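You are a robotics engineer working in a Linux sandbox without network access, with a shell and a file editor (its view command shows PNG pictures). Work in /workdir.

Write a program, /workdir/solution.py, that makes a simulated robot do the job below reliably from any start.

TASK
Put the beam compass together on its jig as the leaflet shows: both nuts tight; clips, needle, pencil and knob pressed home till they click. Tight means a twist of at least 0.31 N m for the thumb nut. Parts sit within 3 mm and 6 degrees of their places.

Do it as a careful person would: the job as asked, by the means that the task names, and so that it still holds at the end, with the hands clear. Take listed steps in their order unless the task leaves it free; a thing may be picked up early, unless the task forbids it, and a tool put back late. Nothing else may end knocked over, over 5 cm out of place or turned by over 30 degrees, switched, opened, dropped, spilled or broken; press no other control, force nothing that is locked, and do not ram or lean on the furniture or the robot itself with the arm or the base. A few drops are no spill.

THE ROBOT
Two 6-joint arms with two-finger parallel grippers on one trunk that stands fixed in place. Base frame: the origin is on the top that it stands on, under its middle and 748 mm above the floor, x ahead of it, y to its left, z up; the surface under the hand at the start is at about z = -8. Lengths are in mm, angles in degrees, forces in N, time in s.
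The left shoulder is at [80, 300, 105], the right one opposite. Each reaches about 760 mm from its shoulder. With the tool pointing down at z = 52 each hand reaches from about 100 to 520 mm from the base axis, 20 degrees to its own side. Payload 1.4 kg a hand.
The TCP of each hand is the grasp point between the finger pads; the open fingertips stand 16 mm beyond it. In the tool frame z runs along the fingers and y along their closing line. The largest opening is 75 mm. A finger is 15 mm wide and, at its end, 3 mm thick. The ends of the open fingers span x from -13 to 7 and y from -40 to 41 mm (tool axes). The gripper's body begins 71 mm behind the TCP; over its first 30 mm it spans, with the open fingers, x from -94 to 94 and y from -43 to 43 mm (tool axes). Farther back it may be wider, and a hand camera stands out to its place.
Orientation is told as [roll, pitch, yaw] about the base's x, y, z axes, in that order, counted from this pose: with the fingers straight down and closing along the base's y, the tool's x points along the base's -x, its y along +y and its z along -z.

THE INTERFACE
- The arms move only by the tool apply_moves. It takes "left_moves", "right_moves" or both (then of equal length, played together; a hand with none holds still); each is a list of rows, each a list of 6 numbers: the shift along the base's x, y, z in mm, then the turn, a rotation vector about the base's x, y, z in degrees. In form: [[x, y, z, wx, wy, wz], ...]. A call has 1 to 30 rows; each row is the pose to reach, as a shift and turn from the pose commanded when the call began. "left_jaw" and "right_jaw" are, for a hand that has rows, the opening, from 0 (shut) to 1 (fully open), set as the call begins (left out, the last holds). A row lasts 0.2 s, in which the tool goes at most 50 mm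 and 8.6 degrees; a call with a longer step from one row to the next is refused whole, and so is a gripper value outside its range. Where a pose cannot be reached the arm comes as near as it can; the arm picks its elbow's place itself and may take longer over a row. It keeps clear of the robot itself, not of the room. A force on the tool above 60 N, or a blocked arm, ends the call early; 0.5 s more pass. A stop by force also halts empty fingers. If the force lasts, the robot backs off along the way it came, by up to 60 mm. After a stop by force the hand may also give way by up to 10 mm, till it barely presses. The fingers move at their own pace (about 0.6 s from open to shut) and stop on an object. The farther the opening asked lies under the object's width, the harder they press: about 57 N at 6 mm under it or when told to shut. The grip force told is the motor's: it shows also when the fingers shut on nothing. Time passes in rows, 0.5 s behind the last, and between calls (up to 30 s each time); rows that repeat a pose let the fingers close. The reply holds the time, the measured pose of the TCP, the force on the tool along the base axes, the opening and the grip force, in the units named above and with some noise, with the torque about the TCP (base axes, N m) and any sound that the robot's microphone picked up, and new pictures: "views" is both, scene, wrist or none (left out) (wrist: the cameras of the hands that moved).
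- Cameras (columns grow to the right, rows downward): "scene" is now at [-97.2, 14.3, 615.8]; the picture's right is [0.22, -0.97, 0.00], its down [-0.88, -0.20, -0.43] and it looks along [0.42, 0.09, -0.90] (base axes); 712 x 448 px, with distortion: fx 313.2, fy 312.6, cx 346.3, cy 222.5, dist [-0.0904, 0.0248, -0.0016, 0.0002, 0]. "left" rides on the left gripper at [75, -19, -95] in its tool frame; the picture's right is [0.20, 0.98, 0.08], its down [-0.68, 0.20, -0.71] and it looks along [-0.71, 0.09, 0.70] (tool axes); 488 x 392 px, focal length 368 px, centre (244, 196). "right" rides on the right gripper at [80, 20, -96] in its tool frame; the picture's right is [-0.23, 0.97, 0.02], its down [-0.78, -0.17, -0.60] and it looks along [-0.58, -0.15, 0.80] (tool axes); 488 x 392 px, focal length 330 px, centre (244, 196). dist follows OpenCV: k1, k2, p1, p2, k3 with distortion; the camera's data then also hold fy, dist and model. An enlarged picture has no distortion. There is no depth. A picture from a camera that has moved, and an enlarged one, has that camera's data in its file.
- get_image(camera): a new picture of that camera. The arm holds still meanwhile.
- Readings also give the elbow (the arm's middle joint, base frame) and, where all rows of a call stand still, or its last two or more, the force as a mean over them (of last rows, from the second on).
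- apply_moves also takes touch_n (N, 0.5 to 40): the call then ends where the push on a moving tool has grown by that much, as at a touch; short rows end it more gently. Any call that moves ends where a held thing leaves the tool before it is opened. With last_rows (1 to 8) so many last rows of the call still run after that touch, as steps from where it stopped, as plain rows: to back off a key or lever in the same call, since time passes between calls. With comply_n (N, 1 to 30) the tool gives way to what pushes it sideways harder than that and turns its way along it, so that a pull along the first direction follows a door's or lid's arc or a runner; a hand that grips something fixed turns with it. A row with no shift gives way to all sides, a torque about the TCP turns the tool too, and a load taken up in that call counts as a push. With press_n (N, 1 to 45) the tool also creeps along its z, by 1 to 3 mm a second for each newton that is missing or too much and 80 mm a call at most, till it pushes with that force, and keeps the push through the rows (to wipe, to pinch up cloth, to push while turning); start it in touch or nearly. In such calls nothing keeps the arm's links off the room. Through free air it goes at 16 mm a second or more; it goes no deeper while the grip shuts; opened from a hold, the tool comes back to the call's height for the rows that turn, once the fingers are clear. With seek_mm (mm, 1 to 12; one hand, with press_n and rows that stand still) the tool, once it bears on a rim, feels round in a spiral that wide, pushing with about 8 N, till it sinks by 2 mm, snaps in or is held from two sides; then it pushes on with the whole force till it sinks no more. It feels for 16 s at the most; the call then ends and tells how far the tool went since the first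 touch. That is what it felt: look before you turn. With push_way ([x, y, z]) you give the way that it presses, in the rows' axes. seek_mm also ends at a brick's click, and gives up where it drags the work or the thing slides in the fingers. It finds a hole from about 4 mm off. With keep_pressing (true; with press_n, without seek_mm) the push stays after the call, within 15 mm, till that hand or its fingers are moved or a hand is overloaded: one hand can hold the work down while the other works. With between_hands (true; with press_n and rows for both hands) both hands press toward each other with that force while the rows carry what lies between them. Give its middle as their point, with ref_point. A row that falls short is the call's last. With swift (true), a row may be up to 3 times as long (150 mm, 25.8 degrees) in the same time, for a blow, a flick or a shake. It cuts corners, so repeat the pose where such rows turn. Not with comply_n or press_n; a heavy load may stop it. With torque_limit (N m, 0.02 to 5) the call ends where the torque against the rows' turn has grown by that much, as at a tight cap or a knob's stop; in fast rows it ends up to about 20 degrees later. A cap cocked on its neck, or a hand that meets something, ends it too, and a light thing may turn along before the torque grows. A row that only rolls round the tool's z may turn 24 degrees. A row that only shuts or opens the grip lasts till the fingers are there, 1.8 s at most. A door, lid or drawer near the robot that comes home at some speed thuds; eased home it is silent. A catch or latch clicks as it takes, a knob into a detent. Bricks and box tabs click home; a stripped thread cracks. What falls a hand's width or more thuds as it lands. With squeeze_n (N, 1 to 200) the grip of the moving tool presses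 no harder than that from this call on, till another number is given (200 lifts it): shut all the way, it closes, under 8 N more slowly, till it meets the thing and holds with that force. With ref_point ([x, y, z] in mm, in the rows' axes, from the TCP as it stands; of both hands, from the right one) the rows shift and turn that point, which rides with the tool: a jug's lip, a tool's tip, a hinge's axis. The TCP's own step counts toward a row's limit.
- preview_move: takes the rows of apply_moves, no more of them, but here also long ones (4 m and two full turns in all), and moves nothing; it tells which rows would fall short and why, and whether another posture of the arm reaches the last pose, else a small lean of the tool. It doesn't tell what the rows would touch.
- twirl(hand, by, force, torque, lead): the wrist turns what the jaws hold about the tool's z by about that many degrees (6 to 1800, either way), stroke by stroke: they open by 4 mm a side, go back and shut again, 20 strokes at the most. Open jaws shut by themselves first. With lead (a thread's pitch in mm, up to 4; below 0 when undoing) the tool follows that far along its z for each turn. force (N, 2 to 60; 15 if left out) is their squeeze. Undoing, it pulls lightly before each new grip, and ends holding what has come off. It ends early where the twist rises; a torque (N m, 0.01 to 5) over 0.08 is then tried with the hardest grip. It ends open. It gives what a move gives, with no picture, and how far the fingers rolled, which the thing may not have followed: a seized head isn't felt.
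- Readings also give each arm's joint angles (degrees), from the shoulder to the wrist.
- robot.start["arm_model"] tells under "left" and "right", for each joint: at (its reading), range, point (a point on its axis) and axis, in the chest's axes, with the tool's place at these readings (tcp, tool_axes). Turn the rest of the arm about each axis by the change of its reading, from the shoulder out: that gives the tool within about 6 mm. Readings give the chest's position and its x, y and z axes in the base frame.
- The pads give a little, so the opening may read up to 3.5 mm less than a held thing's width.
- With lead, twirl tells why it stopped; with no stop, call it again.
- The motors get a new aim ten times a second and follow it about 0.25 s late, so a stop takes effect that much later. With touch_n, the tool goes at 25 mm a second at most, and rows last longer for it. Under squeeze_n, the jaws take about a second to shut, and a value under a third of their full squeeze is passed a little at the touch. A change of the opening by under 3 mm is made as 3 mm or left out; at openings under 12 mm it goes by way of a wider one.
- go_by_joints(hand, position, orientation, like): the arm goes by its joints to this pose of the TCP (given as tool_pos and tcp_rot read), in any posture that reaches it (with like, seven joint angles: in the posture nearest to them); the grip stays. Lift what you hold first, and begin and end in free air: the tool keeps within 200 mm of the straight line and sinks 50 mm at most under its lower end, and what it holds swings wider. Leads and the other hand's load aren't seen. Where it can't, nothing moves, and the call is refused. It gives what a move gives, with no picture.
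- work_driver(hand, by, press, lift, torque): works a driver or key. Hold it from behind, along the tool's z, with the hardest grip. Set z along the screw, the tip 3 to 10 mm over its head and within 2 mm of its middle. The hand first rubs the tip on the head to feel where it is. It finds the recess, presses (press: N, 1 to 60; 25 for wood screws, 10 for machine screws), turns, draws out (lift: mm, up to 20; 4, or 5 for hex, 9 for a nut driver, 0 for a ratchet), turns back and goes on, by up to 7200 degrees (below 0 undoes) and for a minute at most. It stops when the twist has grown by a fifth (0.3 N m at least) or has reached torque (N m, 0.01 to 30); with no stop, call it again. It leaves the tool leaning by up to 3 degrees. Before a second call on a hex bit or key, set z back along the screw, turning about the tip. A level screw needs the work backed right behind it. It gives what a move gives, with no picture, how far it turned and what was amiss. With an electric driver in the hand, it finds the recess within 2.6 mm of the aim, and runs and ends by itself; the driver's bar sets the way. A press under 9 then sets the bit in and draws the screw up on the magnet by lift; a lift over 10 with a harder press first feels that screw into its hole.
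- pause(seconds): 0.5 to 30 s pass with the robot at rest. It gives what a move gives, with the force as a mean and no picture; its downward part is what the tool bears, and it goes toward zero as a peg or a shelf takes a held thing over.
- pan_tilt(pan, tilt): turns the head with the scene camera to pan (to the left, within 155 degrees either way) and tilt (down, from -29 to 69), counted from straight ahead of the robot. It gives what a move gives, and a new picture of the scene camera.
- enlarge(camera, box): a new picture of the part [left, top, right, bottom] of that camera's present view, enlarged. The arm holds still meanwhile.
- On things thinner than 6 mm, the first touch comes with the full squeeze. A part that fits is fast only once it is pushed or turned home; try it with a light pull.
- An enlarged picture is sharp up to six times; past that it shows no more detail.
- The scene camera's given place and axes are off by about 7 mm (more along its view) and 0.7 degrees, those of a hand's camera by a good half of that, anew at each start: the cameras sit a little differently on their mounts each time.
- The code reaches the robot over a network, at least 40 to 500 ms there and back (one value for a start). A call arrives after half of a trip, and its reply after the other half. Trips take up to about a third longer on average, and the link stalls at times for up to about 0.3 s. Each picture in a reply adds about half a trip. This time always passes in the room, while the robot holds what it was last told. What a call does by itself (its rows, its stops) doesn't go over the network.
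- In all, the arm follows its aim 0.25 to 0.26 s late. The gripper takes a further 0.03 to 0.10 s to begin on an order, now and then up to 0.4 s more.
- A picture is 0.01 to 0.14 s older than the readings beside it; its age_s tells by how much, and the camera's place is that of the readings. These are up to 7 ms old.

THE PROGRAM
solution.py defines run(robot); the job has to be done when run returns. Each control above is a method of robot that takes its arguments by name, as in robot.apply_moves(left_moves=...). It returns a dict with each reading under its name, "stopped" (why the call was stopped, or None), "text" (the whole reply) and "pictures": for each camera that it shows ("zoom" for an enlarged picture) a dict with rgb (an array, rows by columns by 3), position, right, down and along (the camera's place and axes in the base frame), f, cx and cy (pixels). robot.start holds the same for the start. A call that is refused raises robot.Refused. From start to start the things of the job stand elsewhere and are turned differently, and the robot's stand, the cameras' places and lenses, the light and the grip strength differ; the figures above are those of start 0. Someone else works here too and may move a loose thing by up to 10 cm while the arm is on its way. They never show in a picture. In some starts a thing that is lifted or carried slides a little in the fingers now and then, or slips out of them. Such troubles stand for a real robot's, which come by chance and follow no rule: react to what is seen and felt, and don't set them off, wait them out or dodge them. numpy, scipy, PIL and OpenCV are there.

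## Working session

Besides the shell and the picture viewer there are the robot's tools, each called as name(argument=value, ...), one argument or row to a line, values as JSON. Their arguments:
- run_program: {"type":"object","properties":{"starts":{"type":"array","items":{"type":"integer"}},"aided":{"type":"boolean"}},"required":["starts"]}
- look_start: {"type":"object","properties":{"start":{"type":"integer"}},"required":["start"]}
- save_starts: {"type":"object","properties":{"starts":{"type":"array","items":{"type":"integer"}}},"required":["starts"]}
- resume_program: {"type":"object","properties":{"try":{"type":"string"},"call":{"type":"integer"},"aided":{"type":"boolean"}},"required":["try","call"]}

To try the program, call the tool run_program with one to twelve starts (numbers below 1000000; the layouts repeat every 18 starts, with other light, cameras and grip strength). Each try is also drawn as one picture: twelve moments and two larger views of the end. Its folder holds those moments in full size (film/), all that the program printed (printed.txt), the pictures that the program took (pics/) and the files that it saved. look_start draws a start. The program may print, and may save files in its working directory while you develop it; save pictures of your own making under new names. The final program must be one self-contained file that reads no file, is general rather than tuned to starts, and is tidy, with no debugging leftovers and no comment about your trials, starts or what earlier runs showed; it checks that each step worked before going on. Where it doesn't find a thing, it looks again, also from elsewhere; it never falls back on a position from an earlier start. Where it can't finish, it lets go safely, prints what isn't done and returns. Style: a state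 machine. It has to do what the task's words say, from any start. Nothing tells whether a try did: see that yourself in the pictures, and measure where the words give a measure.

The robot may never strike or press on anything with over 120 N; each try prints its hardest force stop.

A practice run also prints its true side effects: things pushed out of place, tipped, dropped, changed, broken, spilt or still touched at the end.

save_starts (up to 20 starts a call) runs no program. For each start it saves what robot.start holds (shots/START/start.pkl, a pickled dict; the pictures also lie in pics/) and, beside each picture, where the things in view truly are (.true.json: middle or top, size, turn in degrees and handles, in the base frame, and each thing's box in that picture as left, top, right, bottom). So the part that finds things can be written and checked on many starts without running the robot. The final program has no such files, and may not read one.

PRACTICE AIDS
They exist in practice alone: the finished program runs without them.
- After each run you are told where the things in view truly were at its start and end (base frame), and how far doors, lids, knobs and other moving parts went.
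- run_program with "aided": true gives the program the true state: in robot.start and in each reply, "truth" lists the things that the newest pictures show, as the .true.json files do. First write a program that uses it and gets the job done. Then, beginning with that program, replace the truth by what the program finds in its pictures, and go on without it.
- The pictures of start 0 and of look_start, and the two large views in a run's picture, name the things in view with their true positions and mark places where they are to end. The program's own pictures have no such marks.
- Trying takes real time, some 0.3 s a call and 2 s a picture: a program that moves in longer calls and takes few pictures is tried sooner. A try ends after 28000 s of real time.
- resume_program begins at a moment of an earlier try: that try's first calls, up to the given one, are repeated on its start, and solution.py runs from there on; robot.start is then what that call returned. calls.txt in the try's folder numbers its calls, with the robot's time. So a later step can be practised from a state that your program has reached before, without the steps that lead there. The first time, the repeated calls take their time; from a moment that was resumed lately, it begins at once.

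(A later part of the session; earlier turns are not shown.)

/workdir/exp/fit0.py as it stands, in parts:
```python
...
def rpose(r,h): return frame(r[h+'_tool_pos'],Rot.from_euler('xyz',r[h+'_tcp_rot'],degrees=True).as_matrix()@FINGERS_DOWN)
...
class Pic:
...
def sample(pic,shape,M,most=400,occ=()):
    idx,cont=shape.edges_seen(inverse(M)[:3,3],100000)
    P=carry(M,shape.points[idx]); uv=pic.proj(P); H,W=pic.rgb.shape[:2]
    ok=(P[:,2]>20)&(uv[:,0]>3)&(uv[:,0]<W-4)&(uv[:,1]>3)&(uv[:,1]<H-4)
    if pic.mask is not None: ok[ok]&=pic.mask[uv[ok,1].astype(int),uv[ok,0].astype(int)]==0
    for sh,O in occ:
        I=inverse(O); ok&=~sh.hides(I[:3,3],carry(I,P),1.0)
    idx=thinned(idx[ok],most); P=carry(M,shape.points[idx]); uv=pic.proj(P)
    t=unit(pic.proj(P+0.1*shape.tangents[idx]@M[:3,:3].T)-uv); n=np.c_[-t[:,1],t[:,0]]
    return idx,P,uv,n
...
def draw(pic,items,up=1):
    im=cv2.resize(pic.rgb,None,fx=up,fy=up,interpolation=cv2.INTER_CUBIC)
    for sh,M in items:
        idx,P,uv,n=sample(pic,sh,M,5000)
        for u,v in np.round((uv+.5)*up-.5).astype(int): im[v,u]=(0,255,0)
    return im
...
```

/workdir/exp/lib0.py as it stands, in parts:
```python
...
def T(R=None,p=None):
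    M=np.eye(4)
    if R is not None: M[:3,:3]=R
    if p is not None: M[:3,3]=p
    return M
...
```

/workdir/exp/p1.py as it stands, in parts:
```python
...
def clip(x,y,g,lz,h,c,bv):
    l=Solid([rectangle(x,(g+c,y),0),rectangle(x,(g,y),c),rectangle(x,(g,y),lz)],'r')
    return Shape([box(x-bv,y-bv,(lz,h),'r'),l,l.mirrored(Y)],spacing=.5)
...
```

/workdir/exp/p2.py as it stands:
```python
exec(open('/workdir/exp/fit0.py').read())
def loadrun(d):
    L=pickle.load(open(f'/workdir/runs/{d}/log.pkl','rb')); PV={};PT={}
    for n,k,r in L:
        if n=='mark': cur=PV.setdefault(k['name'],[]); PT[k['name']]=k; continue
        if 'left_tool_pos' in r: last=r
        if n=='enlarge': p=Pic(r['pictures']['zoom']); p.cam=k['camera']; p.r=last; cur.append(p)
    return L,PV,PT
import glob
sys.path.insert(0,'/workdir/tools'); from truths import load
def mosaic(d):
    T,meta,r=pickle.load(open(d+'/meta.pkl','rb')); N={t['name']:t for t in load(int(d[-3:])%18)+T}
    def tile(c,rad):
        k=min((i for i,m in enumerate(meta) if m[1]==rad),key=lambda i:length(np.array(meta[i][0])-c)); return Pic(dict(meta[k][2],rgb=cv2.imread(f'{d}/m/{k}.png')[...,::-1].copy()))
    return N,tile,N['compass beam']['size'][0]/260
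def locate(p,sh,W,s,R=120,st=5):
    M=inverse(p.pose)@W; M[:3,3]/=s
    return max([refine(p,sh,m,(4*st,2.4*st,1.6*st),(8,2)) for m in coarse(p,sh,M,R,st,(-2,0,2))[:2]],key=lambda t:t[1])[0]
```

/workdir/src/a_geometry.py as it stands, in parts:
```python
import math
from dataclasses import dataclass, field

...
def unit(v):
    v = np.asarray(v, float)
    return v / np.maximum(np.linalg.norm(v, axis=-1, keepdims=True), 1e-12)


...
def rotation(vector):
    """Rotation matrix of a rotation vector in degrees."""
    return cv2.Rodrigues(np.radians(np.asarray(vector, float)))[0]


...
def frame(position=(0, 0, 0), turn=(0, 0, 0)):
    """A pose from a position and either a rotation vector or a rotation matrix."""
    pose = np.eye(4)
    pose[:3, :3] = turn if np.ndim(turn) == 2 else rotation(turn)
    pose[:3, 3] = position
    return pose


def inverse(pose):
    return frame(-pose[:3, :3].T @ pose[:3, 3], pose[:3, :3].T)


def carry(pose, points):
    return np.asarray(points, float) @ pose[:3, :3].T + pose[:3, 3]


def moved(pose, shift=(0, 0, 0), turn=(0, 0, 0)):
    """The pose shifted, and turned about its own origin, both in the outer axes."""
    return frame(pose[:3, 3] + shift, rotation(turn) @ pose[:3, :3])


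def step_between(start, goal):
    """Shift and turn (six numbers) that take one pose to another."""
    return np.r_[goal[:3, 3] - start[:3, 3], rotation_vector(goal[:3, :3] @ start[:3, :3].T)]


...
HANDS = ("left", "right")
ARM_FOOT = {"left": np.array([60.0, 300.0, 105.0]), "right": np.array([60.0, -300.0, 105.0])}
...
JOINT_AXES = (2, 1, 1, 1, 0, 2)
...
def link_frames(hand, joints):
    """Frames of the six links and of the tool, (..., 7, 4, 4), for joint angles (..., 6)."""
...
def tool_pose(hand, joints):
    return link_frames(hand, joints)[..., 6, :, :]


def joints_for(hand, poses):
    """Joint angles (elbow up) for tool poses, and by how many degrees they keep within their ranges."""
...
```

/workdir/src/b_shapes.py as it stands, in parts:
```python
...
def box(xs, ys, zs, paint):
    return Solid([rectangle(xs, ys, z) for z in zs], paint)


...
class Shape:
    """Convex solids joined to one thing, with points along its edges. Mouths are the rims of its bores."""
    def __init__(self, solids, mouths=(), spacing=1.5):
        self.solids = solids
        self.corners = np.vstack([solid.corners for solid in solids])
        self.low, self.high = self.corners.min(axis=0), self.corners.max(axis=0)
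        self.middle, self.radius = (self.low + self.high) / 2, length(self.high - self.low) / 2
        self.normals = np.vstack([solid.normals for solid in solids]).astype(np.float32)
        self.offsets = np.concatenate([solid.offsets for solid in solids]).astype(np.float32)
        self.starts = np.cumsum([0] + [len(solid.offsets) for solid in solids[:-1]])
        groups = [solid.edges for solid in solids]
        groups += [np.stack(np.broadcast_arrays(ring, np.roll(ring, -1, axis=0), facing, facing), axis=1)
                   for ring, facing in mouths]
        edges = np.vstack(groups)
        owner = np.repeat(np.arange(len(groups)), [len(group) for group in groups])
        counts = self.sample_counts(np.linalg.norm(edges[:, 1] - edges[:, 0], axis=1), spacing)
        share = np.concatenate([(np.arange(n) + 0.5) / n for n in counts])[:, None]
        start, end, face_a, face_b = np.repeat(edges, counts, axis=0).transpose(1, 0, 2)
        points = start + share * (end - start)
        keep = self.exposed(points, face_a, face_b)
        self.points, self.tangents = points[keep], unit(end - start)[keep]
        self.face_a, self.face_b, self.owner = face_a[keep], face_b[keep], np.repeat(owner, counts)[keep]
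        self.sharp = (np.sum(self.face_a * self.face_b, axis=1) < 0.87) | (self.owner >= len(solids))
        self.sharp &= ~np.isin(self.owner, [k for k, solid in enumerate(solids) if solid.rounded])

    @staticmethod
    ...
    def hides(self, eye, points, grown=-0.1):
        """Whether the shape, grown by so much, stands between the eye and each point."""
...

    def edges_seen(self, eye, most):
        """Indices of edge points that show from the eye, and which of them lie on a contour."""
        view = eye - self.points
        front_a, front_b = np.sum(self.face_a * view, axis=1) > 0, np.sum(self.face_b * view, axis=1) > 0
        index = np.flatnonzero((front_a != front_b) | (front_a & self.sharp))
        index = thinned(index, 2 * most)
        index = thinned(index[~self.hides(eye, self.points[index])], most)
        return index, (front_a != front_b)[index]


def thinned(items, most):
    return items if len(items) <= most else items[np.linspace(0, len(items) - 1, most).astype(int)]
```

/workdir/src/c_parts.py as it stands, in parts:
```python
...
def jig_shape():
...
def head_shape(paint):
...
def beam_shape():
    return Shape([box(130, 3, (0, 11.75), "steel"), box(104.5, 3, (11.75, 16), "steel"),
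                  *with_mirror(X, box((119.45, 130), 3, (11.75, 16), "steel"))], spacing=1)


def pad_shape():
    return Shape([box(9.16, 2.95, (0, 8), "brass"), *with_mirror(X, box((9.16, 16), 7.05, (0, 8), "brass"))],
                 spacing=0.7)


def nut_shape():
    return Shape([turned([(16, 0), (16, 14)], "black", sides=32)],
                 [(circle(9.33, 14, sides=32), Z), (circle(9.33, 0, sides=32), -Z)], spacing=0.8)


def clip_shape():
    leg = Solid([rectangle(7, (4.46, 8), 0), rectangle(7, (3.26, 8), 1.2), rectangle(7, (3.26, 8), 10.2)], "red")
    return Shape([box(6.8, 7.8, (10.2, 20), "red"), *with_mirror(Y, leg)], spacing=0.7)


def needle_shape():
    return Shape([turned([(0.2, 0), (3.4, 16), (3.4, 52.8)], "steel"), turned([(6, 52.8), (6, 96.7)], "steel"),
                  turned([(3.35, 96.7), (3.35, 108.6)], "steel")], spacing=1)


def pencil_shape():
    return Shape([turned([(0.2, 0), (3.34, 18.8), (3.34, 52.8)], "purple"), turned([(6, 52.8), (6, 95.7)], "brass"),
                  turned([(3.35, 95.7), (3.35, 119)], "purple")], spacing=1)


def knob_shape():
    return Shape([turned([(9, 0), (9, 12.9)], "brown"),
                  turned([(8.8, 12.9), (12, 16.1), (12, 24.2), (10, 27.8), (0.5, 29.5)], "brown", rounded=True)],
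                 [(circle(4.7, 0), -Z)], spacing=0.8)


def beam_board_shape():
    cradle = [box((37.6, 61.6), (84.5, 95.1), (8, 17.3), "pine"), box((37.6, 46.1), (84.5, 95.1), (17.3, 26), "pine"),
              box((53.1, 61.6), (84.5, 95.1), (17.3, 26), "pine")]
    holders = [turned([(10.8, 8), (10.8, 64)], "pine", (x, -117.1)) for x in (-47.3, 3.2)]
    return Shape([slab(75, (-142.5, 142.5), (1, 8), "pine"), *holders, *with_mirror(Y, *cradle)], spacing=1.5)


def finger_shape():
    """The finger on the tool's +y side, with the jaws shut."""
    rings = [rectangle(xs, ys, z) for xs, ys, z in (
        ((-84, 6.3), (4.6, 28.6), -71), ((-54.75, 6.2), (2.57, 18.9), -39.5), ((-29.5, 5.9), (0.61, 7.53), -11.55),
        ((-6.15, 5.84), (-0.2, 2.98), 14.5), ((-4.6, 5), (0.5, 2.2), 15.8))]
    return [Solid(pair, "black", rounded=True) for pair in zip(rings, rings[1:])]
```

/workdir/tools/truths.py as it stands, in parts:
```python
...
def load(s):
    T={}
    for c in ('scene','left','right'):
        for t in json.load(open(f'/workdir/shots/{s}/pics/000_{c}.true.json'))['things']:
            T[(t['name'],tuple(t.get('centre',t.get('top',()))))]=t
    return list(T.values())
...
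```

View /workdir/tmp/a.png

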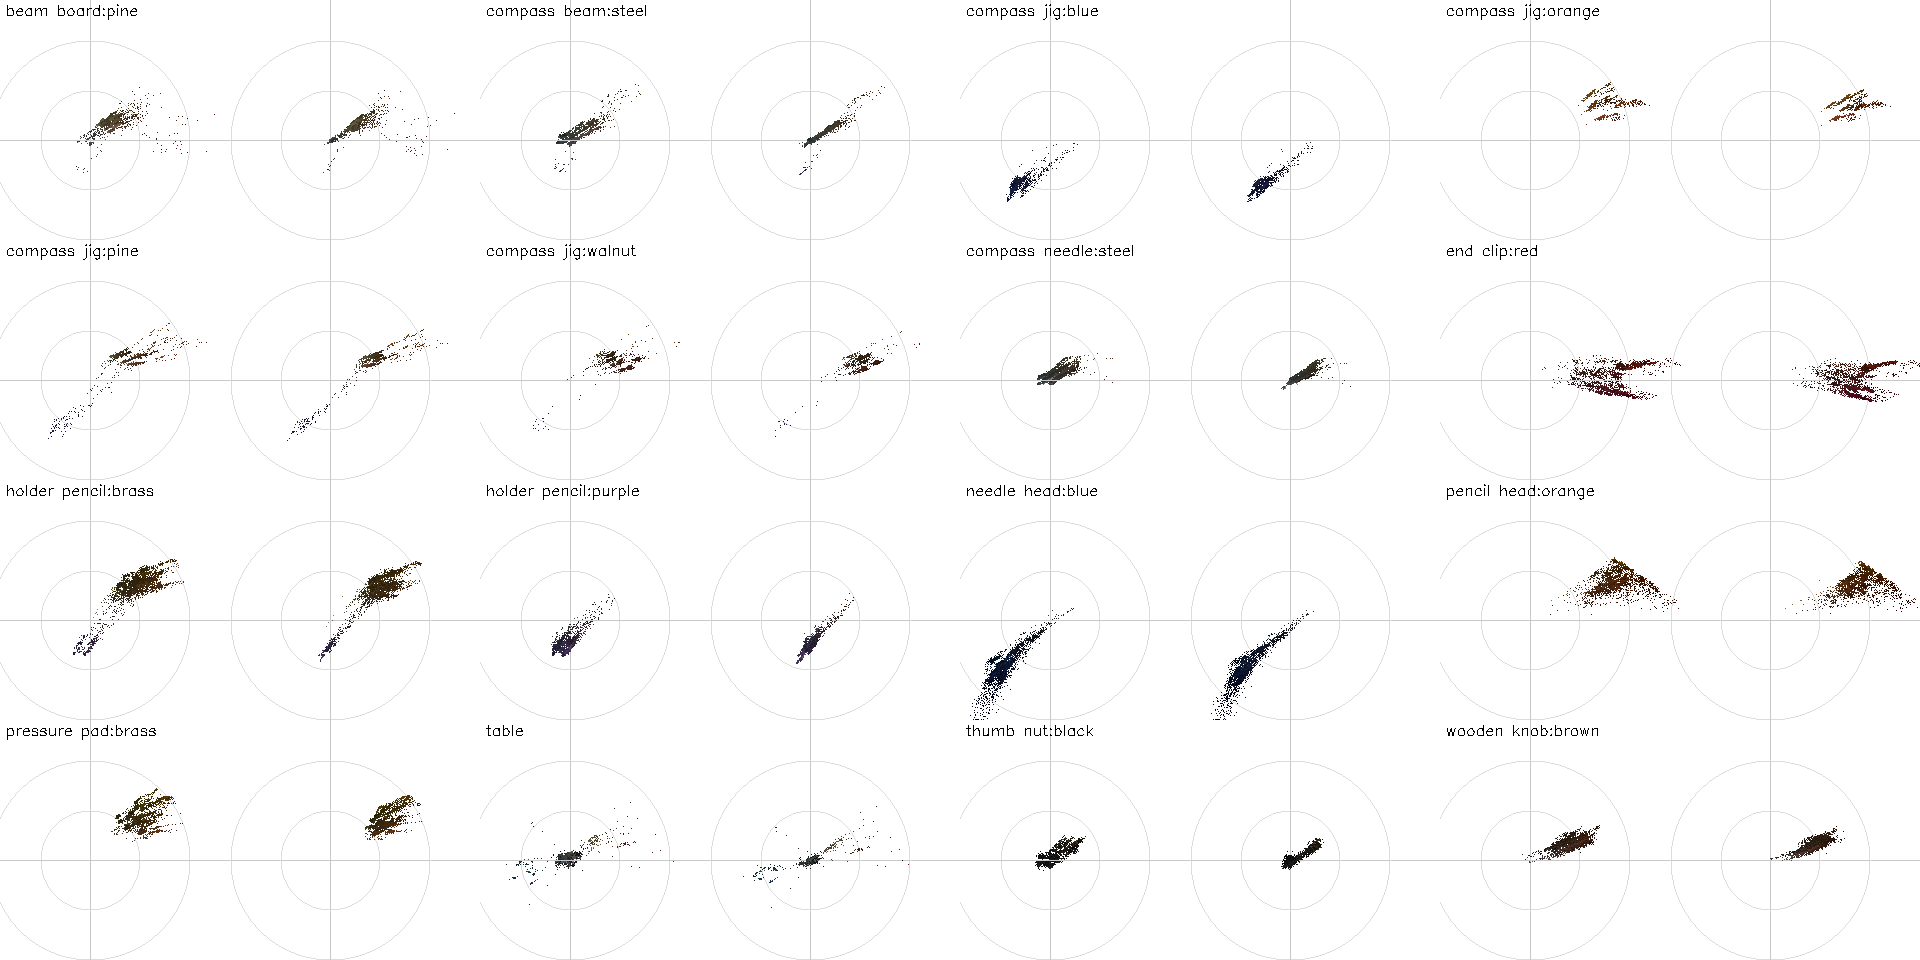

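```bash
cd /workdir && export OMP_NUM_THREADS=1 && grep -A8 "def grav" exp/k1.py | head -12; cat > exp/t.py <<'E'
exec(open('/workdir/exp/p2.py').read())
L=pickle.load(open('runs/006_start6/log.pkl','rb'))
def qr(r,h):
    a=np.array(r[h+'_joint angles']); s=1 if h=='left' else -1
    return np.array([-s*a[0],a[1],a[3]-90,a[4]-90,s*(a[5]-90),s*a[6]])
for h in HANDS:
    V=[(r,Pic(r['pictures'][h]).pose) for n,k,r in L if r and 'left_tool_pos' in r and h in r['pictures']]
    for nm,f in (('tool',lambda r:rpose(r,h)),('joints',lambda r:tool_pose(h,qr(r,h)))):
        Xs=[inverse(c)@f(r) for r,c in V]; print(h,nm,len(V),np.std([step_between(Xs[0],x) for x in Xs],0))
    print(np.mean([qr(r,h)-joints_for(h,rpose(r,h))[0] for r,c in V],0),np.std([qr(r,h)-joints_for(h,rpose(r,h))[0] for r,c in V],0))
print(V[3][0]['text'][:900]); print(V[3][0].keys())
E
python exp/t.py
```

```text
def grav(h,q):
    J,F,a=jacobian(h,q); t=np.zeros(6)
    for l,m,c in ((1,1.47,(0,0,132)),(2,.98,(122,0,54)),(3,.47,(0,0,-55)),(4,.4,(0,0,0)),(5,.7,(0,0,-75))):
        p=carry(F[l],c); t[:l+1]+=np.einsum('ij,ij->i',a[:l+1],np.cross(p-F[:l+1,:3,3],[0,0,-9.81*m]))/1000
    return t
if __name__=='__main__':
 for st in res:
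  for h in HANDS:
    V=[v for v in res[st] if v[4]==h]
left tool 23 [0.16 0.2  0.13 0.03 0.06 0.04]
left joints 23 [0.22 0.22 0.13 0.05 0.06 0.06]
[ 0.   -0.01 -0.01  0.   -0.    0.01] [0.04 0.06 0.05 0.05 0.04 0.06]
right tool 23 [0.11 0.17 0.11 0.03 0.05 0.03]
right joints 23 [0.17 0.22 0.13 0.04 0.06 0.04]
[-0.01 -0.02  0.01 -0.02  0.01  0.01] [0.03 0.05 0.08 0.05 0.03 0.05]
time_s: 90.3
left_tool_pos: [322.3, 297.8, 212.8]
left_tcp_rot: [-0.9, -28.4, 0.5]
left_wrist_force: [-3.7, -1.7, -4.2]
left_moment: [-0.09, 0.11, 0.03]
left_opening: 75.0
left_gripper_force: 0.0
left_joint angles: [0.0, -15.5, 0.0, 99.4, 67.7, 89.3, 0.5]
left_elbow: [10.2, 300.0, 358.9]
right_tool_pos: [297.1, -94.6, 173.3]
right_tcp_rot: [26.2, -5.0, 22.2]
right_wrist_force: [-2.7, -0.8, -0.5]
right_moment: [-0.04, -0.05, -0.06]
right_opening: 74.7
right_gripper_force: 0.2
right_joint angles: [26.9, 10.8, 0.0, 85.0, 76.8, 64.3, 5.2]
right_elbow: [122.0, -268.1, 364.0]
right joints allow a turn about the tool's z of: [120.0, -130.0]
chest position: [0.1, 0.0, 104.9]
chest axes: [[1.0, 0.0, 0.0], [0.0, 1.0, 0.0], [0.0, 0.0, 1.0]]
head pan, tilt: [0.0, 52.0]
dict_keys(['stopped', 'text', 'time_s', 'left_tool_pos', 'left_tcp_rot', 'left_wrist_force', 'left_moment', 'left_opening', 'left_gripper_force', 'left_joint angles', 'left_elbow', 'right_tool_pos', 'right_tcp_rot', 'right_wrist_force', 'right_moment', 'right_opening', 'right_gripper_force', 'right_joint angles', 'right_elbow', "right joints allow a turn about the tool's z of", 'chest position', 'chest axes', 'head pan, tilt', 'truth', 'pictures'])
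```

```bash
cd /workdir && cat >> src/c_parts.py <<'E'


@dataclass(eq=False)
class Kind:
    """What is known of a sort of thing.

    rests: (turn, span) for each way in which it can lie, the span being the yaw after which it looks the same.
    grips: (point, closing axis, width, reach): the fingertips end so far beyond the point that they pinch.
    twins: turns about its middle that leave it looking the same; a round thing also may spin about its z.
    """
    shape: Shape
    rests: list
    grips: list = field(default_factory=list)
    twins: list = field(default_factory=list)
    round: bool = False
    scaled: bool = True


def all_round(height, width, reach, step=15):
    return [((0, 0, height), rotation(Z * yaw) @ Y, width, reach) for yaw in range(0, 180, step)]


def head_kind(paint):
    grips = [((0, 0, 42), rotation(Z * yaw) @ Y, 17.8, 12) for yaw in range(-60, 61, 15)]
    grips += [((0, 0, 42), X, 16.6, 12), ((0, 0, 15), X, 24, 6)]
    rests = [(UPRIGHT, 360), ((0, 90, 0), 360), ((0, -90, 0), 360), ((-92, 0, 0), 360), ((140, 0, 0), 360)]
    return Kind(head_shape(paint), rests, grips)


UPRIGHT = (0, 0, 0)
FINGER = finger_shape()
JIG = Kind(jig_shape(), [(UPRIGHT, 360)])
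BEAM_BOARD = Kind(beam_board_shape(), [(UPRIGHT, 360)])
LEAFLET = Kind(Shape([box(210, 148.5, (-3, 0), "paper")], spacing=5), [((62, 0, 0), 360)], scaled=False)
NEEDLE_HEAD, PENCIL_HEAD = head_kind("blue"), head_kind("orange")
BEAM = Kind(beam_shape(), [(UPRIGHT, 180), ((90, 0, 0), 360), ((180, 0, 0), 180)],
            [((x, 0, 9), Y, 6, 6.5) for x in (0, -20, 20, -40, 40)], [(0, 0, 180)])
PAD = Kind(pad_shape(), [(UPRIGHT, 180), ((90, 0, 0), 180)], [((0, 0, 4.5), X, 32, 3.5)],
           [(0, 0, 180), (0, 180, 0), (180, 0, 0)])
NUT = Kind(nut_shape(), [(UPRIGHT, 1), ((30, 0, 0), 360), ((90, 0, 0), 180)], all_round(8, 32, 5.5),
           [(180, 0, 0)], round=True)
CLIP = Kind(clip_shape(), [((0, 90, 0), 360), ((90, 0, 0), 360), (UPRIGHT, 180), ((180, 0, 0), 180)],
            [((0, 0, 12), Y, 16, 4), ((0, 0, 14), X, 14, 4)], [(0, 0, 180)])
NEEDLE = Kind(needle_shape(), [(UPRIGHT, 1), ((90, 0, 0), 360)], all_round(80, 12, 10), round=True)
PENCIL = Kind(pencil_shape(), [(UPRIGHT, 1), ((90, 0, 0), 360)], all_round(80, 12, 10), round=True)
KNOB = Kind(knob_shape(), [((84, 0, 0), 360), (UPRIGHT, 1), ((180, 0, 0), 1)], all_round(20, 24, 6), round=True)
E
cat > src/d_vision.py <<'E'


# --------------------------------------------------------------------------- finding shapes in pictures

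PAINTS = {  # ranges of hue, saturation and brightness
    "red": ((-14, 10), (0.30, 1), (40, 999)),
    "orange": ((12, 32), (0.37, 1), (50, 999)),
    "blue": ((-142, -115), (0.18, 1), (15, 999)),
    "purple": ((-108, -75), (0.09, 0.3), (40, 999)),
    "brass": ((27, 50), (0.25, 0.55), (40, 999)),
    "brown": ((10, 26), (0.17, 0.36), (40, 150)),
    "walnut": ((8, 29), (0.18, 0.38), (50, 170)),
    "pine": ((20, 42), (0.10, 0.3), (90, 999)),
    "steel": ((-180, 180), (0, 0.07), (75, 999)),
    "black": ((-180, 180), (0, 0.1), (0, 58)),
    "paper": ((-180, 180), (0, 0.08), (140, 999)),
}
OPPONENT = np.float32([[0.33, 0.33, 0.33], [1, -1, 0], [-0.4, -0.4, 0.8]])
CHROMA = np.float32([[1, -0.5, -0.5], [0, 0.866, -0.866], [1, 1, 1]])
DIRECTIONS = 8


def hue_saturation_brightness(rgb):
    a, b, total = cv2.split(cv2.transform(rgb, CHROMA))
    return np.degrees(np.arctan2(b, a)), cv2.magnitude(a, b) / (total + 12), np.maximum.reduce(cv2.split(rgb))


def likeness(colours, paint):
    """From 0 to 1: how well hue, saturation and brightness suit a paint."""
    result = 1
    for value, (low, high), ramp in zip(colours, PAINTS[paint], (7, 0.06, 25)):
        result = result * np.clip(1 - np.maximum(low - value, value - high) / ramp, 0, 1)
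    return result


class Picture:
    """A picture without distortion, balanced to the camera's white."""

    def __init__(self, camera, data, white):
        self.camera, self.rgb = camera, data["rgb"].astype(np.float32) / np.float32(white)
        self.focal, self.centre = data["f"], np.array([data["cx"], data["cy"]]) - 0.5
        self.size = np.array(self.rgb.shape[1::-1])
        self.kept = {}

    def project(self, points):
        return points[..., :2] / np.maximum(points[..., 2:], 1) * self.focal + self.centre

    def slopes(self, points, directions, origin):
        """How far points move along directions in the picture as their shape shifts, and turns about the origin."""
        shift = np.c_[directions, -np.sum(directions * points[:, :2], axis=1) / points[:, 2]]
        shift *= self.focal / points[:, 2:]
        return np.c_[shift, np.radians(np.cross(points - origin, shift))]

    def blurred(self, step):
        if step not in self.kept:
            self.kept[step] = cv2.GaussianBlur(self.rgb, (0, 0), 0.55 * step)
        return self.kept[step]

    def cues(self, step):
        """Reduced maps, from 0 to 100: edges of each direction, then likeness to each paint, then unlikeness."""
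        if ("cues", step) not in self.kept:
            small = cv2.resize(self.blurred(step), None, fx=1 / step, fy=1 / step, interpolation=cv2.INTER_LINEAR)
            image = cv2.transform(small, OPPONENT)
            across, down = cv2.Sobel(image, -1, 1, 0) / 4, cv2.Sobel(image, -1, 0, 1) / 4
            xx, xy, yy = (np.einsum("ijk,ijk->ij", a, b) / (image[..., 0] + 30) ** 2
                          for a, b in ((across, across), (across, down), (down, down)))
            maps = []
            for angle in np.arange(DIRECTIONS) * math.pi / DIRECTIONS:
                cos, sin = math.cos(angle), math.sin(angle)
                energy = np.maximum(3 * (cos * cos * xx + 2 * cos * sin * xy + sin * sin * yy) - 2 * (xx + yy), 0)
                maps.append(energy / (energy + 0.15 ** 2))
            colours = hue_saturation_brightness(small)
            alike = [likeness(colours, paint) for paint in PAINTS]
            self.kept["cues", step] = np.uint8(np.array(maps + alike + [1 - each for each in alike]) * 100)
        return self.kept["cues", step]


class Outline:
    """The edge points of a shape that a picture should show, with their outward normals in the picture."""

    def __init__(self, picture, shape, pose, screens, most):
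        index, contour = shape.edges_facing(inverse(pose)[:3, 3])
        points = carry(pose, shape.points[index])
        inside = np.all(np.abs(picture.project(points) - picture.size / 2) < picture.size / 2 - 4, axis=1)
        inside = np.flatnonzero(inside & (points[:, 2] > 25))
        chosen = tried = thinned(inside, 2 * most)
        chosen = chosen[~shape.hides(inverse(pose)[:3, 3], shape.points[index[chosen]])]
        unscreened = len(chosen)
        for screen, seen_from, grown in screens:
            chosen = chosen[~screen.hides(seen_from[:3, 3], carry(seen_from, points[chosen]), grown)]
        self.share = len(inside) / max(len(index), 1) * len(chosen) / max(unscreened, 1)
        self.extent = len(chosen) * len(inside) / max(len(tried), 1) * shape.spacing
        chosen = thinned(chosen, most)
        index, self.contour, self.points = index[chosen], contour[chosen], points[chosen]
        self.pixels, self.paints = picture.project(self.points), shape.paints[index]
        along, outward = (picture.project(self.points + 0.1 * way @ pose[:3, :3].T) - self.pixels
                          for way in (shape.tangents[index], shape.face_a[index] + shape.face_b[index]))
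        self.normals = unit(along[:, ::-1] * (-1, 1))
        self.normals[np.sum(self.normals * outward, axis=1) < 0] *= -1

    def __len__(self):
        return len(self.points)

    def steps_across(self, picture, reach):
        """Offsets and weights of the colour steps across each edge, and how well the colour inside each suits."""
        step = max(1.0, round(reach / 5) / 2)
        offsets = np.arange(-math.ceil(reach / step) - 3, math.ceil(reach / step) + 4) * step
        line = self.pixels[:, None] + offsets[:, None] * self.normals[:, None]
        aside = 1.5 * step * (self.normals[:, ::-1] * (1, -1))[:, None]
        rows = [cv2.remap(picture.blurred(step), np.float32(line + k * aside), None, cv2.INTER_LINEAR,
                          borderMode=cv2.BORDER_REPLICATE) for k in (-1, 0, 1)]
        mean = sum(rows) / 3
        colours, suits = np.array(hue_saturation_brightness(mean)), np.zeros(mean.shape[:2])
        for paint in set(self.paints):
            suits[self.paints == paint] = likeness(colours[:, self.paints == paint], paint)
        profile = cv2.transform(mean, OPPONENT)
        change = np.linalg.norm(profile[:, 3:-1] - profile[:, 1:-3], axis=2)
        sideways = np.linalg.norm(cv2.transform(rows[2] - rows[0], OPPONENT), axis=2)[:, 3:-3] / 1.5
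        before, here, after = change[:, :-2], change[:, 1:-1], change[:, 2:]
        exact = np.clip((before - after) / np.minimum(2 * (before - 2 * here + after), -1e-6), -0.5, 0.5)
        energy = np.maximum(here ** 2 - 2 * sideways ** 2, 0) / (profile[:, 3:-3, 0] + 30) ** 2
        weights = ((here > before) & (here >= after)) * energy / (energy + 0.08 ** 2)
        mirrors = np.isin(self.paints, ("steel", "brass", "pine"))[:, None]
        weights *= 1 - np.where(mirrors, 0.4, 0.8) * (1 - suits[:, :-6])
        return offsets[3:-3] + step * exact, weights, suits[:, :-6]


@dataclass
class Sighting:
    """A shape's pose before the camera, what the picture tells about it, and how well it bears it out."""
    pose: np.ndarray
    information: np.ndarray
    pull: np.ndarray
    edges: float
    colour: float
    share: float
    surprise: float

    @property
    def score(self):
        return self.edges * (0.6 + 0.4 * self.colour) - 0.003 * self.surprise


def grain(picture, shape, pose):
    """The size, in pixels, of the cells in which a shape is searched."""
    millimetres = np.clip(shape.radius / 14, 1.1, 2.5 if shape.radius < 200 else 5)
    return max(1.5, round(2 * millimetres * picture.focal / max(carry(pose, shape.middle)[2], shape.radius, 60)) / 2)


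def slid(picture, pose, doubt, anchor, pixel):
    """The likeliest pose, given the doubt about it, that puts the anchor point on the pixel."""
    for _ in range(2):
        point = carry(pose, anchor)
        slopes = picture.slopes(np.array([point, point]), np.eye(2), pose[:3, 3])
        step = doubt @ slopes.T @ np.linalg.solve(slopes @ doubt @ slopes.T, pixel - picture.project(point))
        pose = moved(pose, step[:3], step[3:])
    return pose


def search(picture, shape, poses, doubt, reach, screens=(), taken=()):
    """Slides each pose over the picture, by up to reach pixels, avoiding taken areas. Gives (score, pose), best first."""
    step = grain(picture, shape, poses[0])
    cells, paints = math.ceil(reach / step), sorted(set(shape.paints))
    layers = [DIRECTIONS + list(PAINTS).index(paint) for paint in paints]
    maps = picture.cues(step)[list(range(DIRECTIONS)) + layers + [layer + len(PAINTS) for layer in layers]]
    for layer, area in itertools.product(maps, taken):
        cv2.fillConvexPoly(layer, cv2.convexHull(np.int32(area / step)), 20)
    maps = np.pad(maps, ((0, 0), (cells + 3,) * 2, (cells + 3,) * 2), constant_values=20)
    windows = np.lib.stride_tricks.sliding_window_view(maps, (2 * cells + 1,) * 2, axis=(1, 2))

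    def mean_of(layer, pixels):
        column, row = np.int32((pixels + 0.5) / step + 3).T
        return windows[layer, row, column].sum(axis=0, dtype=np.uint16) / np.float32(100 * max(len(row), 1))

    found = []
    for pose in poses:
        outline = Outline(picture, shape, pose, screens, 100)
        if len(outline) < 12:
            continue
        direction = np.int32(np.round(np.arctan2(*outline.normals.T[::-1]) / math.pi * DIRECTIONS)) % DIRECTIONS
        rim = thinned(np.flatnonzero(outline.contour), 40)
        layer, offset = DIRECTIONS + np.searchsorted(paints, outline.paints[rim]), 1.3 * step * outline.normals[rim]
        scores = (0.6 * mean_of(direction, outline.pixels) + 0.28 * mean_of(layer, outline.pixels[rim] - offset)
                  + 0.12 * mean_of(layer + len(paints), outline.pixels[rim] + offset))
        _, best, _, cell = cv2.minMaxLoc(scores)
        anchor = outline.points.mean(axis=0)
        pixel = picture.project(anchor) + (np.array(cell) - cells) * step
        found.append((best, slid(picture, pose, doubt, carry(inverse(pose), anchor), pixel)))
    return sorted(found, key=lambda each: -each[0])


def fit(picture, shape, pose, expected, doubt, screens=()):
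    """Draws the shape's edges onto the picture's, starting at pose and held by the doubt about the expected pose."""
    stiffness = np.linalg.inv(doubt)
    widest = 2.2 * grain(picture, shape, pose)
    for reach in np.geomspace(max(widest, 4), max(widest / 8, 2.5), 4):
        outline = Outline(picture, shape, pose, screens, 250)
        if len(outline) < 12:
            return None
        offsets, weights, suits = outline.steps_across(picture, reach)
        per_mm = picture.focal / outline.points[:, 2].mean()
        trust = np.where(outline.contour, 1, 0.5)
        trust *= min(outline.extent * per_mm / 8, len(outline), 40) / trust.sum()
        # The seventh unknown is how much fatter the thing looks than its model.
        slopes = np.c_[picture.slopes(outline.points, outline.normals, pose[:3, 3]), outline.contour]
        prior = np.pad(stiffness, (0, 1))
        prior[6, 6] = 1 / (0.2 + 0.04 * per_mm) ** 2
        noise, step, astray = 0.5 ** 2 + (0.08 * per_mm) ** 2, np.zeros(7), np.r_[step_between(expected, pose), 0]
        for width in np.geomspace(reach / 2, max(reach / 6, 0.7), 6):
            near = weights * np.exp(-0.5 * ((offsets - (slopes @ step)[:, None]) / width) ** 2)
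            total = near.sum(axis=1) + 1e-9
            aim, backing = (near * offsets).sum(axis=1) / total, total / (total + 0.25) / 0.8
            weighed = slopes.T * backing * trust / max(noise, width ** 2 / 2)
            step = np.linalg.solve(weighed @ slopes + prior, weighed @ aim - prior @ astray)
        pose = moved(pose, step[:3], step[3:6])
    joint = weighed @ slopes
    information = joint[:6, :6] - np.outer(joint[:6, 6], joint[6, :6]) / (joint[6, 6] + prior[6, 6])
    astray = step_between(expected, pose)
    colour = suits[np.arange(len(outline)), np.abs(offsets - (slopes @ step)[:, None]).argmin(axis=1)]
    return Sighting(pose, information, stiffness @ astray, np.average(backing, weights=trust),
                    np.average(colour, weights=trust), outline.share, astray @ stiffness @ astray)


def track(picture, shape, expected, doubt, screens):
    """The best sighting of a shape near its expected pose, or None where too little of it is in view."""
    outline = Outline(picture, shape, expected, screens, 60)
    if len(outline) < 12:
        return None
    anchor, step = outline.points.mean(axis=0), grain(picture, shape, expected)
    shift = picture.slopes(np.array([anchor, anchor]), np.eye(2), expected[:3, 3])
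    reach = 3.5 * math.sqrt(np.linalg.eigvalsh(shift @ doubt @ shift.T)[-1])
    rest = doubt - doubt @ shift.T @ np.linalg.solve(shift @ doubt @ shift.T, shift @ doubt)
    slopes = picture.slopes(outline.points, outline.normals, expected[:3, 3])
    warps = np.sqrt(np.abs(np.linalg.eigvals(rest @ slopes.T @ slopes / len(slopes))))
    starts = [expected]
    if reach > 1.5 * step or warps.max() > 0.5 * step:
        count = int(min(np.prod(1 + 2.5 * warps / step), 60))
        draws = np.random.default_rng(0).multivariate_normal(np.zeros(6), 1.5 * rest, count, check_valid="ignore")
        poses = [expected] + [moved(expected, draw[:3], draw[3:]) for draw in draws]
        starts += [pose for _, pose in search(picture, shape, poses, doubt, min(reach, 40 * step), screens)[:2]]
    sightings = [fit(picture, shape, start, expected, doubt, screens) for start in starts]
    return max(filter(None, sightings), key=lambda each: each.score, default=None)
E
python - <<'E'
s=open('/workdir/src/b_shapes.py').read()
a=s.index("    def edges_seen"); b=s.index("def thinned")
s=s[:a]+'''    def edges_facing(self, eye):
        """Indices of the edge points that face the eye, and which of them lie on a contour."""
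        front_a, front_b = self.face_a @ eye > self.level_a, self.face_b @ eye > self.level_b
        index = np.flatnonzero((front_a != front_b) | (front_a & self.sharp))
        return index, (front_a != front_b)[index]


'''+s[b:]
s=s.replace("        self.solids = solids\n","        self.solids, self.spacing = solids, spacing\n")
s=s.replace('''        self.face_a, self.face_b, self.owner = face_a[keep], face_b[keep], np.repeat(owner, counts)[keep]
        self.sharp = (np.sum(self.face_a * self.face_b, axis=1) < 0.87) | (self.owner >= len(solids))
        self.sharp &= ~np.isin(self.owner, [k for k, solid in enumerate(solids) if solid.rounded])
''','''        self.face_a, self.face_b, owner = face_a[keep], face_b[keep], np.repeat(owner, counts)[keep]
        self.level_a, self.level_b = (np.sum(face * self.points, axis=1) for face in (self.face_a, self.face_b))
        self.sharp = (np.sum(self.face_a * self.face_b, axis=1) < 0.87) | (owner >= len(solids))
        self.sharp &= ~np.isin(owner, [k for k, solid in enumerate(solids) if solid.rounded])
        self.paints = np.array([solid.paint for solid in solids] + [solids[0].paint] * len(mouths))[owner]
''')
open('/workdir/src/b_shapes.py','w').write(s)
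s=open('/workdir/src/a_geometry.py').read()
open('/workdir/src/a_geometry.py','w').write(s.replace("import math\n","import itertools\nimport math\n"))
s=open('/workdir/exp/fit0.py').read()
s=s.replace("idx,cont=shape.edges_seen(inverse(M)[:3,3],100000)","idx,cont=shape.edges_facing(inverse(M)[:3,3]); idx=idx[~shape.hides(inverse(M)[:3,3],shape.points[idx])]")
open('/workdir/exp/fit0.py','w').write(s)
E
cat > src/e_belief.py <<'E'


# --------------------------------------------------------------------------- where everything is believed to be

LINK_MASSES = ((1, 1.47, (0, 0, 132)), (2, 0.98, (122, 0, 54)), (3, 0.47, (0, 0, -55)), (4, 0.4, (0, 0, 0)),
               (5, 0.7, (0, 0, -75)))
BACKLASH = np.array([0.13, 0.03, 0.01, 0.11, 0.15, 0.2])
JOINT_PLAY = np.array([0.08, 0.05, 0.06, 0.1, 0.12, 0.16])


@dataclass(eq=False)
class Thing:
    """A thing's pose counts from its carrier: a hand, another thing, or with none the base frame."""
    name: str
    kind: Kind
    carrier: object = None
    pose: np.ndarray = None


def spread(shift, turn):
    """Covariance of a pose from standard deviations in mm and degrees, each one number or three."""
    return np.diag(np.r_[np.broadcast_to(shift, 3), np.broadcast_to(turn, 3)] ** 2.0)


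def twists(pose):
    """Maps a small shift and turn in the pose's own axes to the same motion about the base frame's origin."""
    axes, matrix = pose[:3, :3], np.zeros((6, 6))
    matrix[:3, :3] = matrix[3:, 3:] = axes
    matrix[:3, 3:] = np.radians(np.cross(pose[:3, 3], axes.T).T)
    return matrix


def turned_spread(axes, covariance):
    both = np.kron(np.eye(2), axes)
    return both @ covariance @ both.T


class Belief:
    """One Kalman filter over the kit's size, the errors of the arms and cameras, and the poses of all things."""

    def __init__(self, things):
        self.things, self.slots, self.joints, self.links, self.placed = things, {}, {}, {}, {}
        unknowns = [("scale", [0.045], 1), ("scene", [5, 5, 9, 0.6, 0.6, 0.6], 0)]
        for hand in HANDS:
            unknowns += [((hand, "foot"), [5, 5, 5, 0.8, 0.8, 0.1], 0), ((hand, "joints"), [1.5, 1.5, 2, 3, 2, 3], 0),
                         ((hand, "sag"), [0, 0.06, 0.08, 0.3, 0.4, 0], [0, 0.05, 0.1, 0.2, 0.7, 0]),
                         ((hand, "play"), JOINT_PLAY, 0), ((hand, "camera"), [2.6, 2.6, 4.6, 0.35, 0.35, 0.35], 0)]
        unknowns += [(thing, np.ones(6), 0) for thing in things]
        self.values = np.concatenate([np.broadcast_to(value, len(sigma)) for _, sigma, value in unknowns]) * 1.0
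        self.covariance = np.diag(np.concatenate([sigma for _, sigma, _ in unknowns]) ** 2)
        for (name, sigma, _), end in zip(unknowns, np.cumsum([len(sigma) for _, sigma, _ in unknowns])):
            self.slots[name] = slice(end - len(sigma), end)

    @property
    def scale(self):
        return self.values[0]

    def size(self, thing):
        return self.scale if thing.kind.scaled else 1.0

    def located(self):
        return [thing for thing in self.things if thing.pose is not None]

    def loosen(self, name, covariance):
        self.covariance[self.slots[name], self.slots[name]] += covariance

    def read_joints(self, hand, joints):
        """Takes new joint readings. The farther the arm went, the more of its small errors are forgotten."""
        travel = np.abs(joints - self.joints.get(hand, joints))
        if hand in self.joints and travel.max() < 0.12:
            return
        self.joints[hand], self.placed = joints, {}
        self.links[hand] = np.clip(self.links.get(hand, joints), joints - BACKLASH, joints + BACKLASH)
        slot, kept = self.slots[hand, "play"], 0.9 * np.exp(-travel / 4 - travel.max() / 30)
        self.values[slot] *= kept
        self.covariance[slot] *= kept[:, None]
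        self.covariance[:, slot] *= kept
        self.loosen((hand, "play"), np.diag((1 - kept ** 2) * JOINT_PLAY ** 2))
        self.loosen((hand, "joints"), np.diag(travel * 0.006 ** 2))
        self.loosen((hand, "foot"), spread(0.02, 0.001) * travel.max())

    def corrected(self, pose, slopes, name):
        """A pose with one of the filter's corrections applied, and its twist per unit of each unknown."""
        slot, slopes = self.slots[name], slopes + np.zeros((6, len(self.values)))
        pose = pose @ frame(self.values[slot][:3], self.values[slot][3:])
        slopes[:, slot] = twists(pose)
        return pose, slopes

    def true_tool(self, hand, joints):
        frames, load = link_frames(hand, joints), np.zeros(6)
        for link, mass, middle in LINK_MASSES:
            lever = carry(frames[link], middle) - frames[:6, :3, 3]
            axes = frames[np.arange(6), :3, JOINT_AXES]
            load[:link + 1] += 0.00981 * mass * (axes[:, 1] * lever[:, 0] - axes[:, 0] * lever[:, 1])[:link + 1]
        offset, sag, play = (self.slots[hand, name] for name in ("joints", "sag", "play"))
        upright = frame(ARM_FOOT[hand])
        foot, slopes = self.corrected(upright, 0, (hand, "foot"))
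        joints = joints + self.values[offset] + self.values[sag] * load + self.values[play]
        frames = foot @ inverse(upright) @ link_frames(hand, joints)
        axes = frames[np.arange(6), :3, JOINT_AXES]
        slopes[:, offset] = slopes[:, play] = np.vstack([np.radians(np.cross(frames[:6, :3, 3], axes)).T, axes.T])
        slopes[:, sag] = slopes[:, offset] * load
        return frames[6], slopes

    def place(self, what):
        """Pose and slopes of a hand's tool or of a thing."""
        if what not in self.placed:
            if what is None:
                self.placed[what] = np.eye(4), np.zeros((6, len(self.values)))
            elif what in HANDS:
                self.placed[what] = self.true_tool(what, self.links[what])
            else:
                pose, slopes = self.place(what.carrier)
                self.placed[what] = self.corrected(pose @ what.pose, slopes, what)
        return self.placed[what]

    def pose(self, what):
        return self.place(what)[0]

    def camera(self, name, mount):
        """Pose and slopes of a camera; its mount is the pose that is read, on the tool or in the base frame."""
        if name == "scene":
            return self.corrected(mount, 0, name)
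        pose, slopes = self.place(name)
        return self.corrected(pose @ mount, slopes, (name, "camera"))

    def joints_to_reach(self, hand, goal):
        """The joint readings at which the tool truly stands at the goal, and their margin."""
        read = goal
        for _ in range(3):
            joints, _ = joints_for(hand, read)
            read = goal @ inverse(self.true_tool(hand, joints)[0]) @ tool_pose(hand, joints)
        return joints_for(hand, read)

    def put(self, thing, pose, covariance, carrier=None):
        """Starts afresh with a thing; pose and covariance are in the carrier's axes."""
        slot = self.slots[thing]
        thing.carrier, thing.pose, self.placed = carrier, pose, {}
        self.values[slot] = self.covariance[slot] = self.covariance[:, slot] = 0
        self.loosen(thing, turned_spread(pose[:3, :3].T, covariance))

    def hand_over(self, thing, carrier):
        """Lets a thing ride with another carrier from now on."""
        (pose, slopes), (base, base_slopes) = self.place(thing), self.place(carrier)
        change = np.eye(len(self.values))
        change[self.slots[thing]] = np.linalg.solve(twists(pose), slopes - base_slopes)
        self.covariance = change @ self.covariance @ change.T
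        self.values[self.slots[thing]] = 0
        thing.carrier, thing.pose, self.placed = carrier, inverse(base) @ pose, {}

    def relative(self, viewer, what):
        """A thing or tool as seen from a viewer's pose and slopes, in units of its nominal size, with slopes."""
        (eye, eye_slopes), (pose, slopes) = viewer, self.place(what)
        seen = inverse(eye) @ pose
        slopes = np.linalg.solve(twists(frame(pose[:3, 3], eye[:3, :3])), slopes - eye_slopes)
        if what not in HANDS and what.kind.scaled:
            seen[:3, 3] /= self.scale
            slopes[:3, 0] -= seen[:3, 3]
            slopes[:3] /= self.scale
        return seen, slopes

    def doubt(self, slopes):
        return slopes @ self.covariance @ slopes.T

    def absorb(self, predict, sighting):
        """Takes in a sighting; predict gives the pose that it is about, with slopes, by the present values."""
        soften = np.linalg.inv(np.eye(6) + sighting.information @ spread(0.05, 0.03))
        information, pull, before = soften @ sighting.information, soften @ sighting.pull, self.values
        for _ in range(3):
            seen, slopes = predict()
            gain = self.covariance @ slopes.T @ np.linalg.inv(np.eye(6) + information @ self.doubt(slopes))
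            news = step_between(seen, sighting.pose) + slopes @ (self.values - before)
            values = before + gain @ (information @ news + pull)
            change, self.values, self.placed = np.abs(values - self.values).max(), values, {}
            if change < 0.5:
                break
        self.covariance = self.covariance - gain @ information @ slopes @ self.covariance
        self.covariance = (self.covariance + self.covariance.T) / 2
        for thing in self.located():
            slot = self.slots[thing]
            thing.pose = thing.pose @ frame(self.values[slot][:3], self.values[slot][3:])
            self.values[slot] = 0
E
```

```text
(no output)
```

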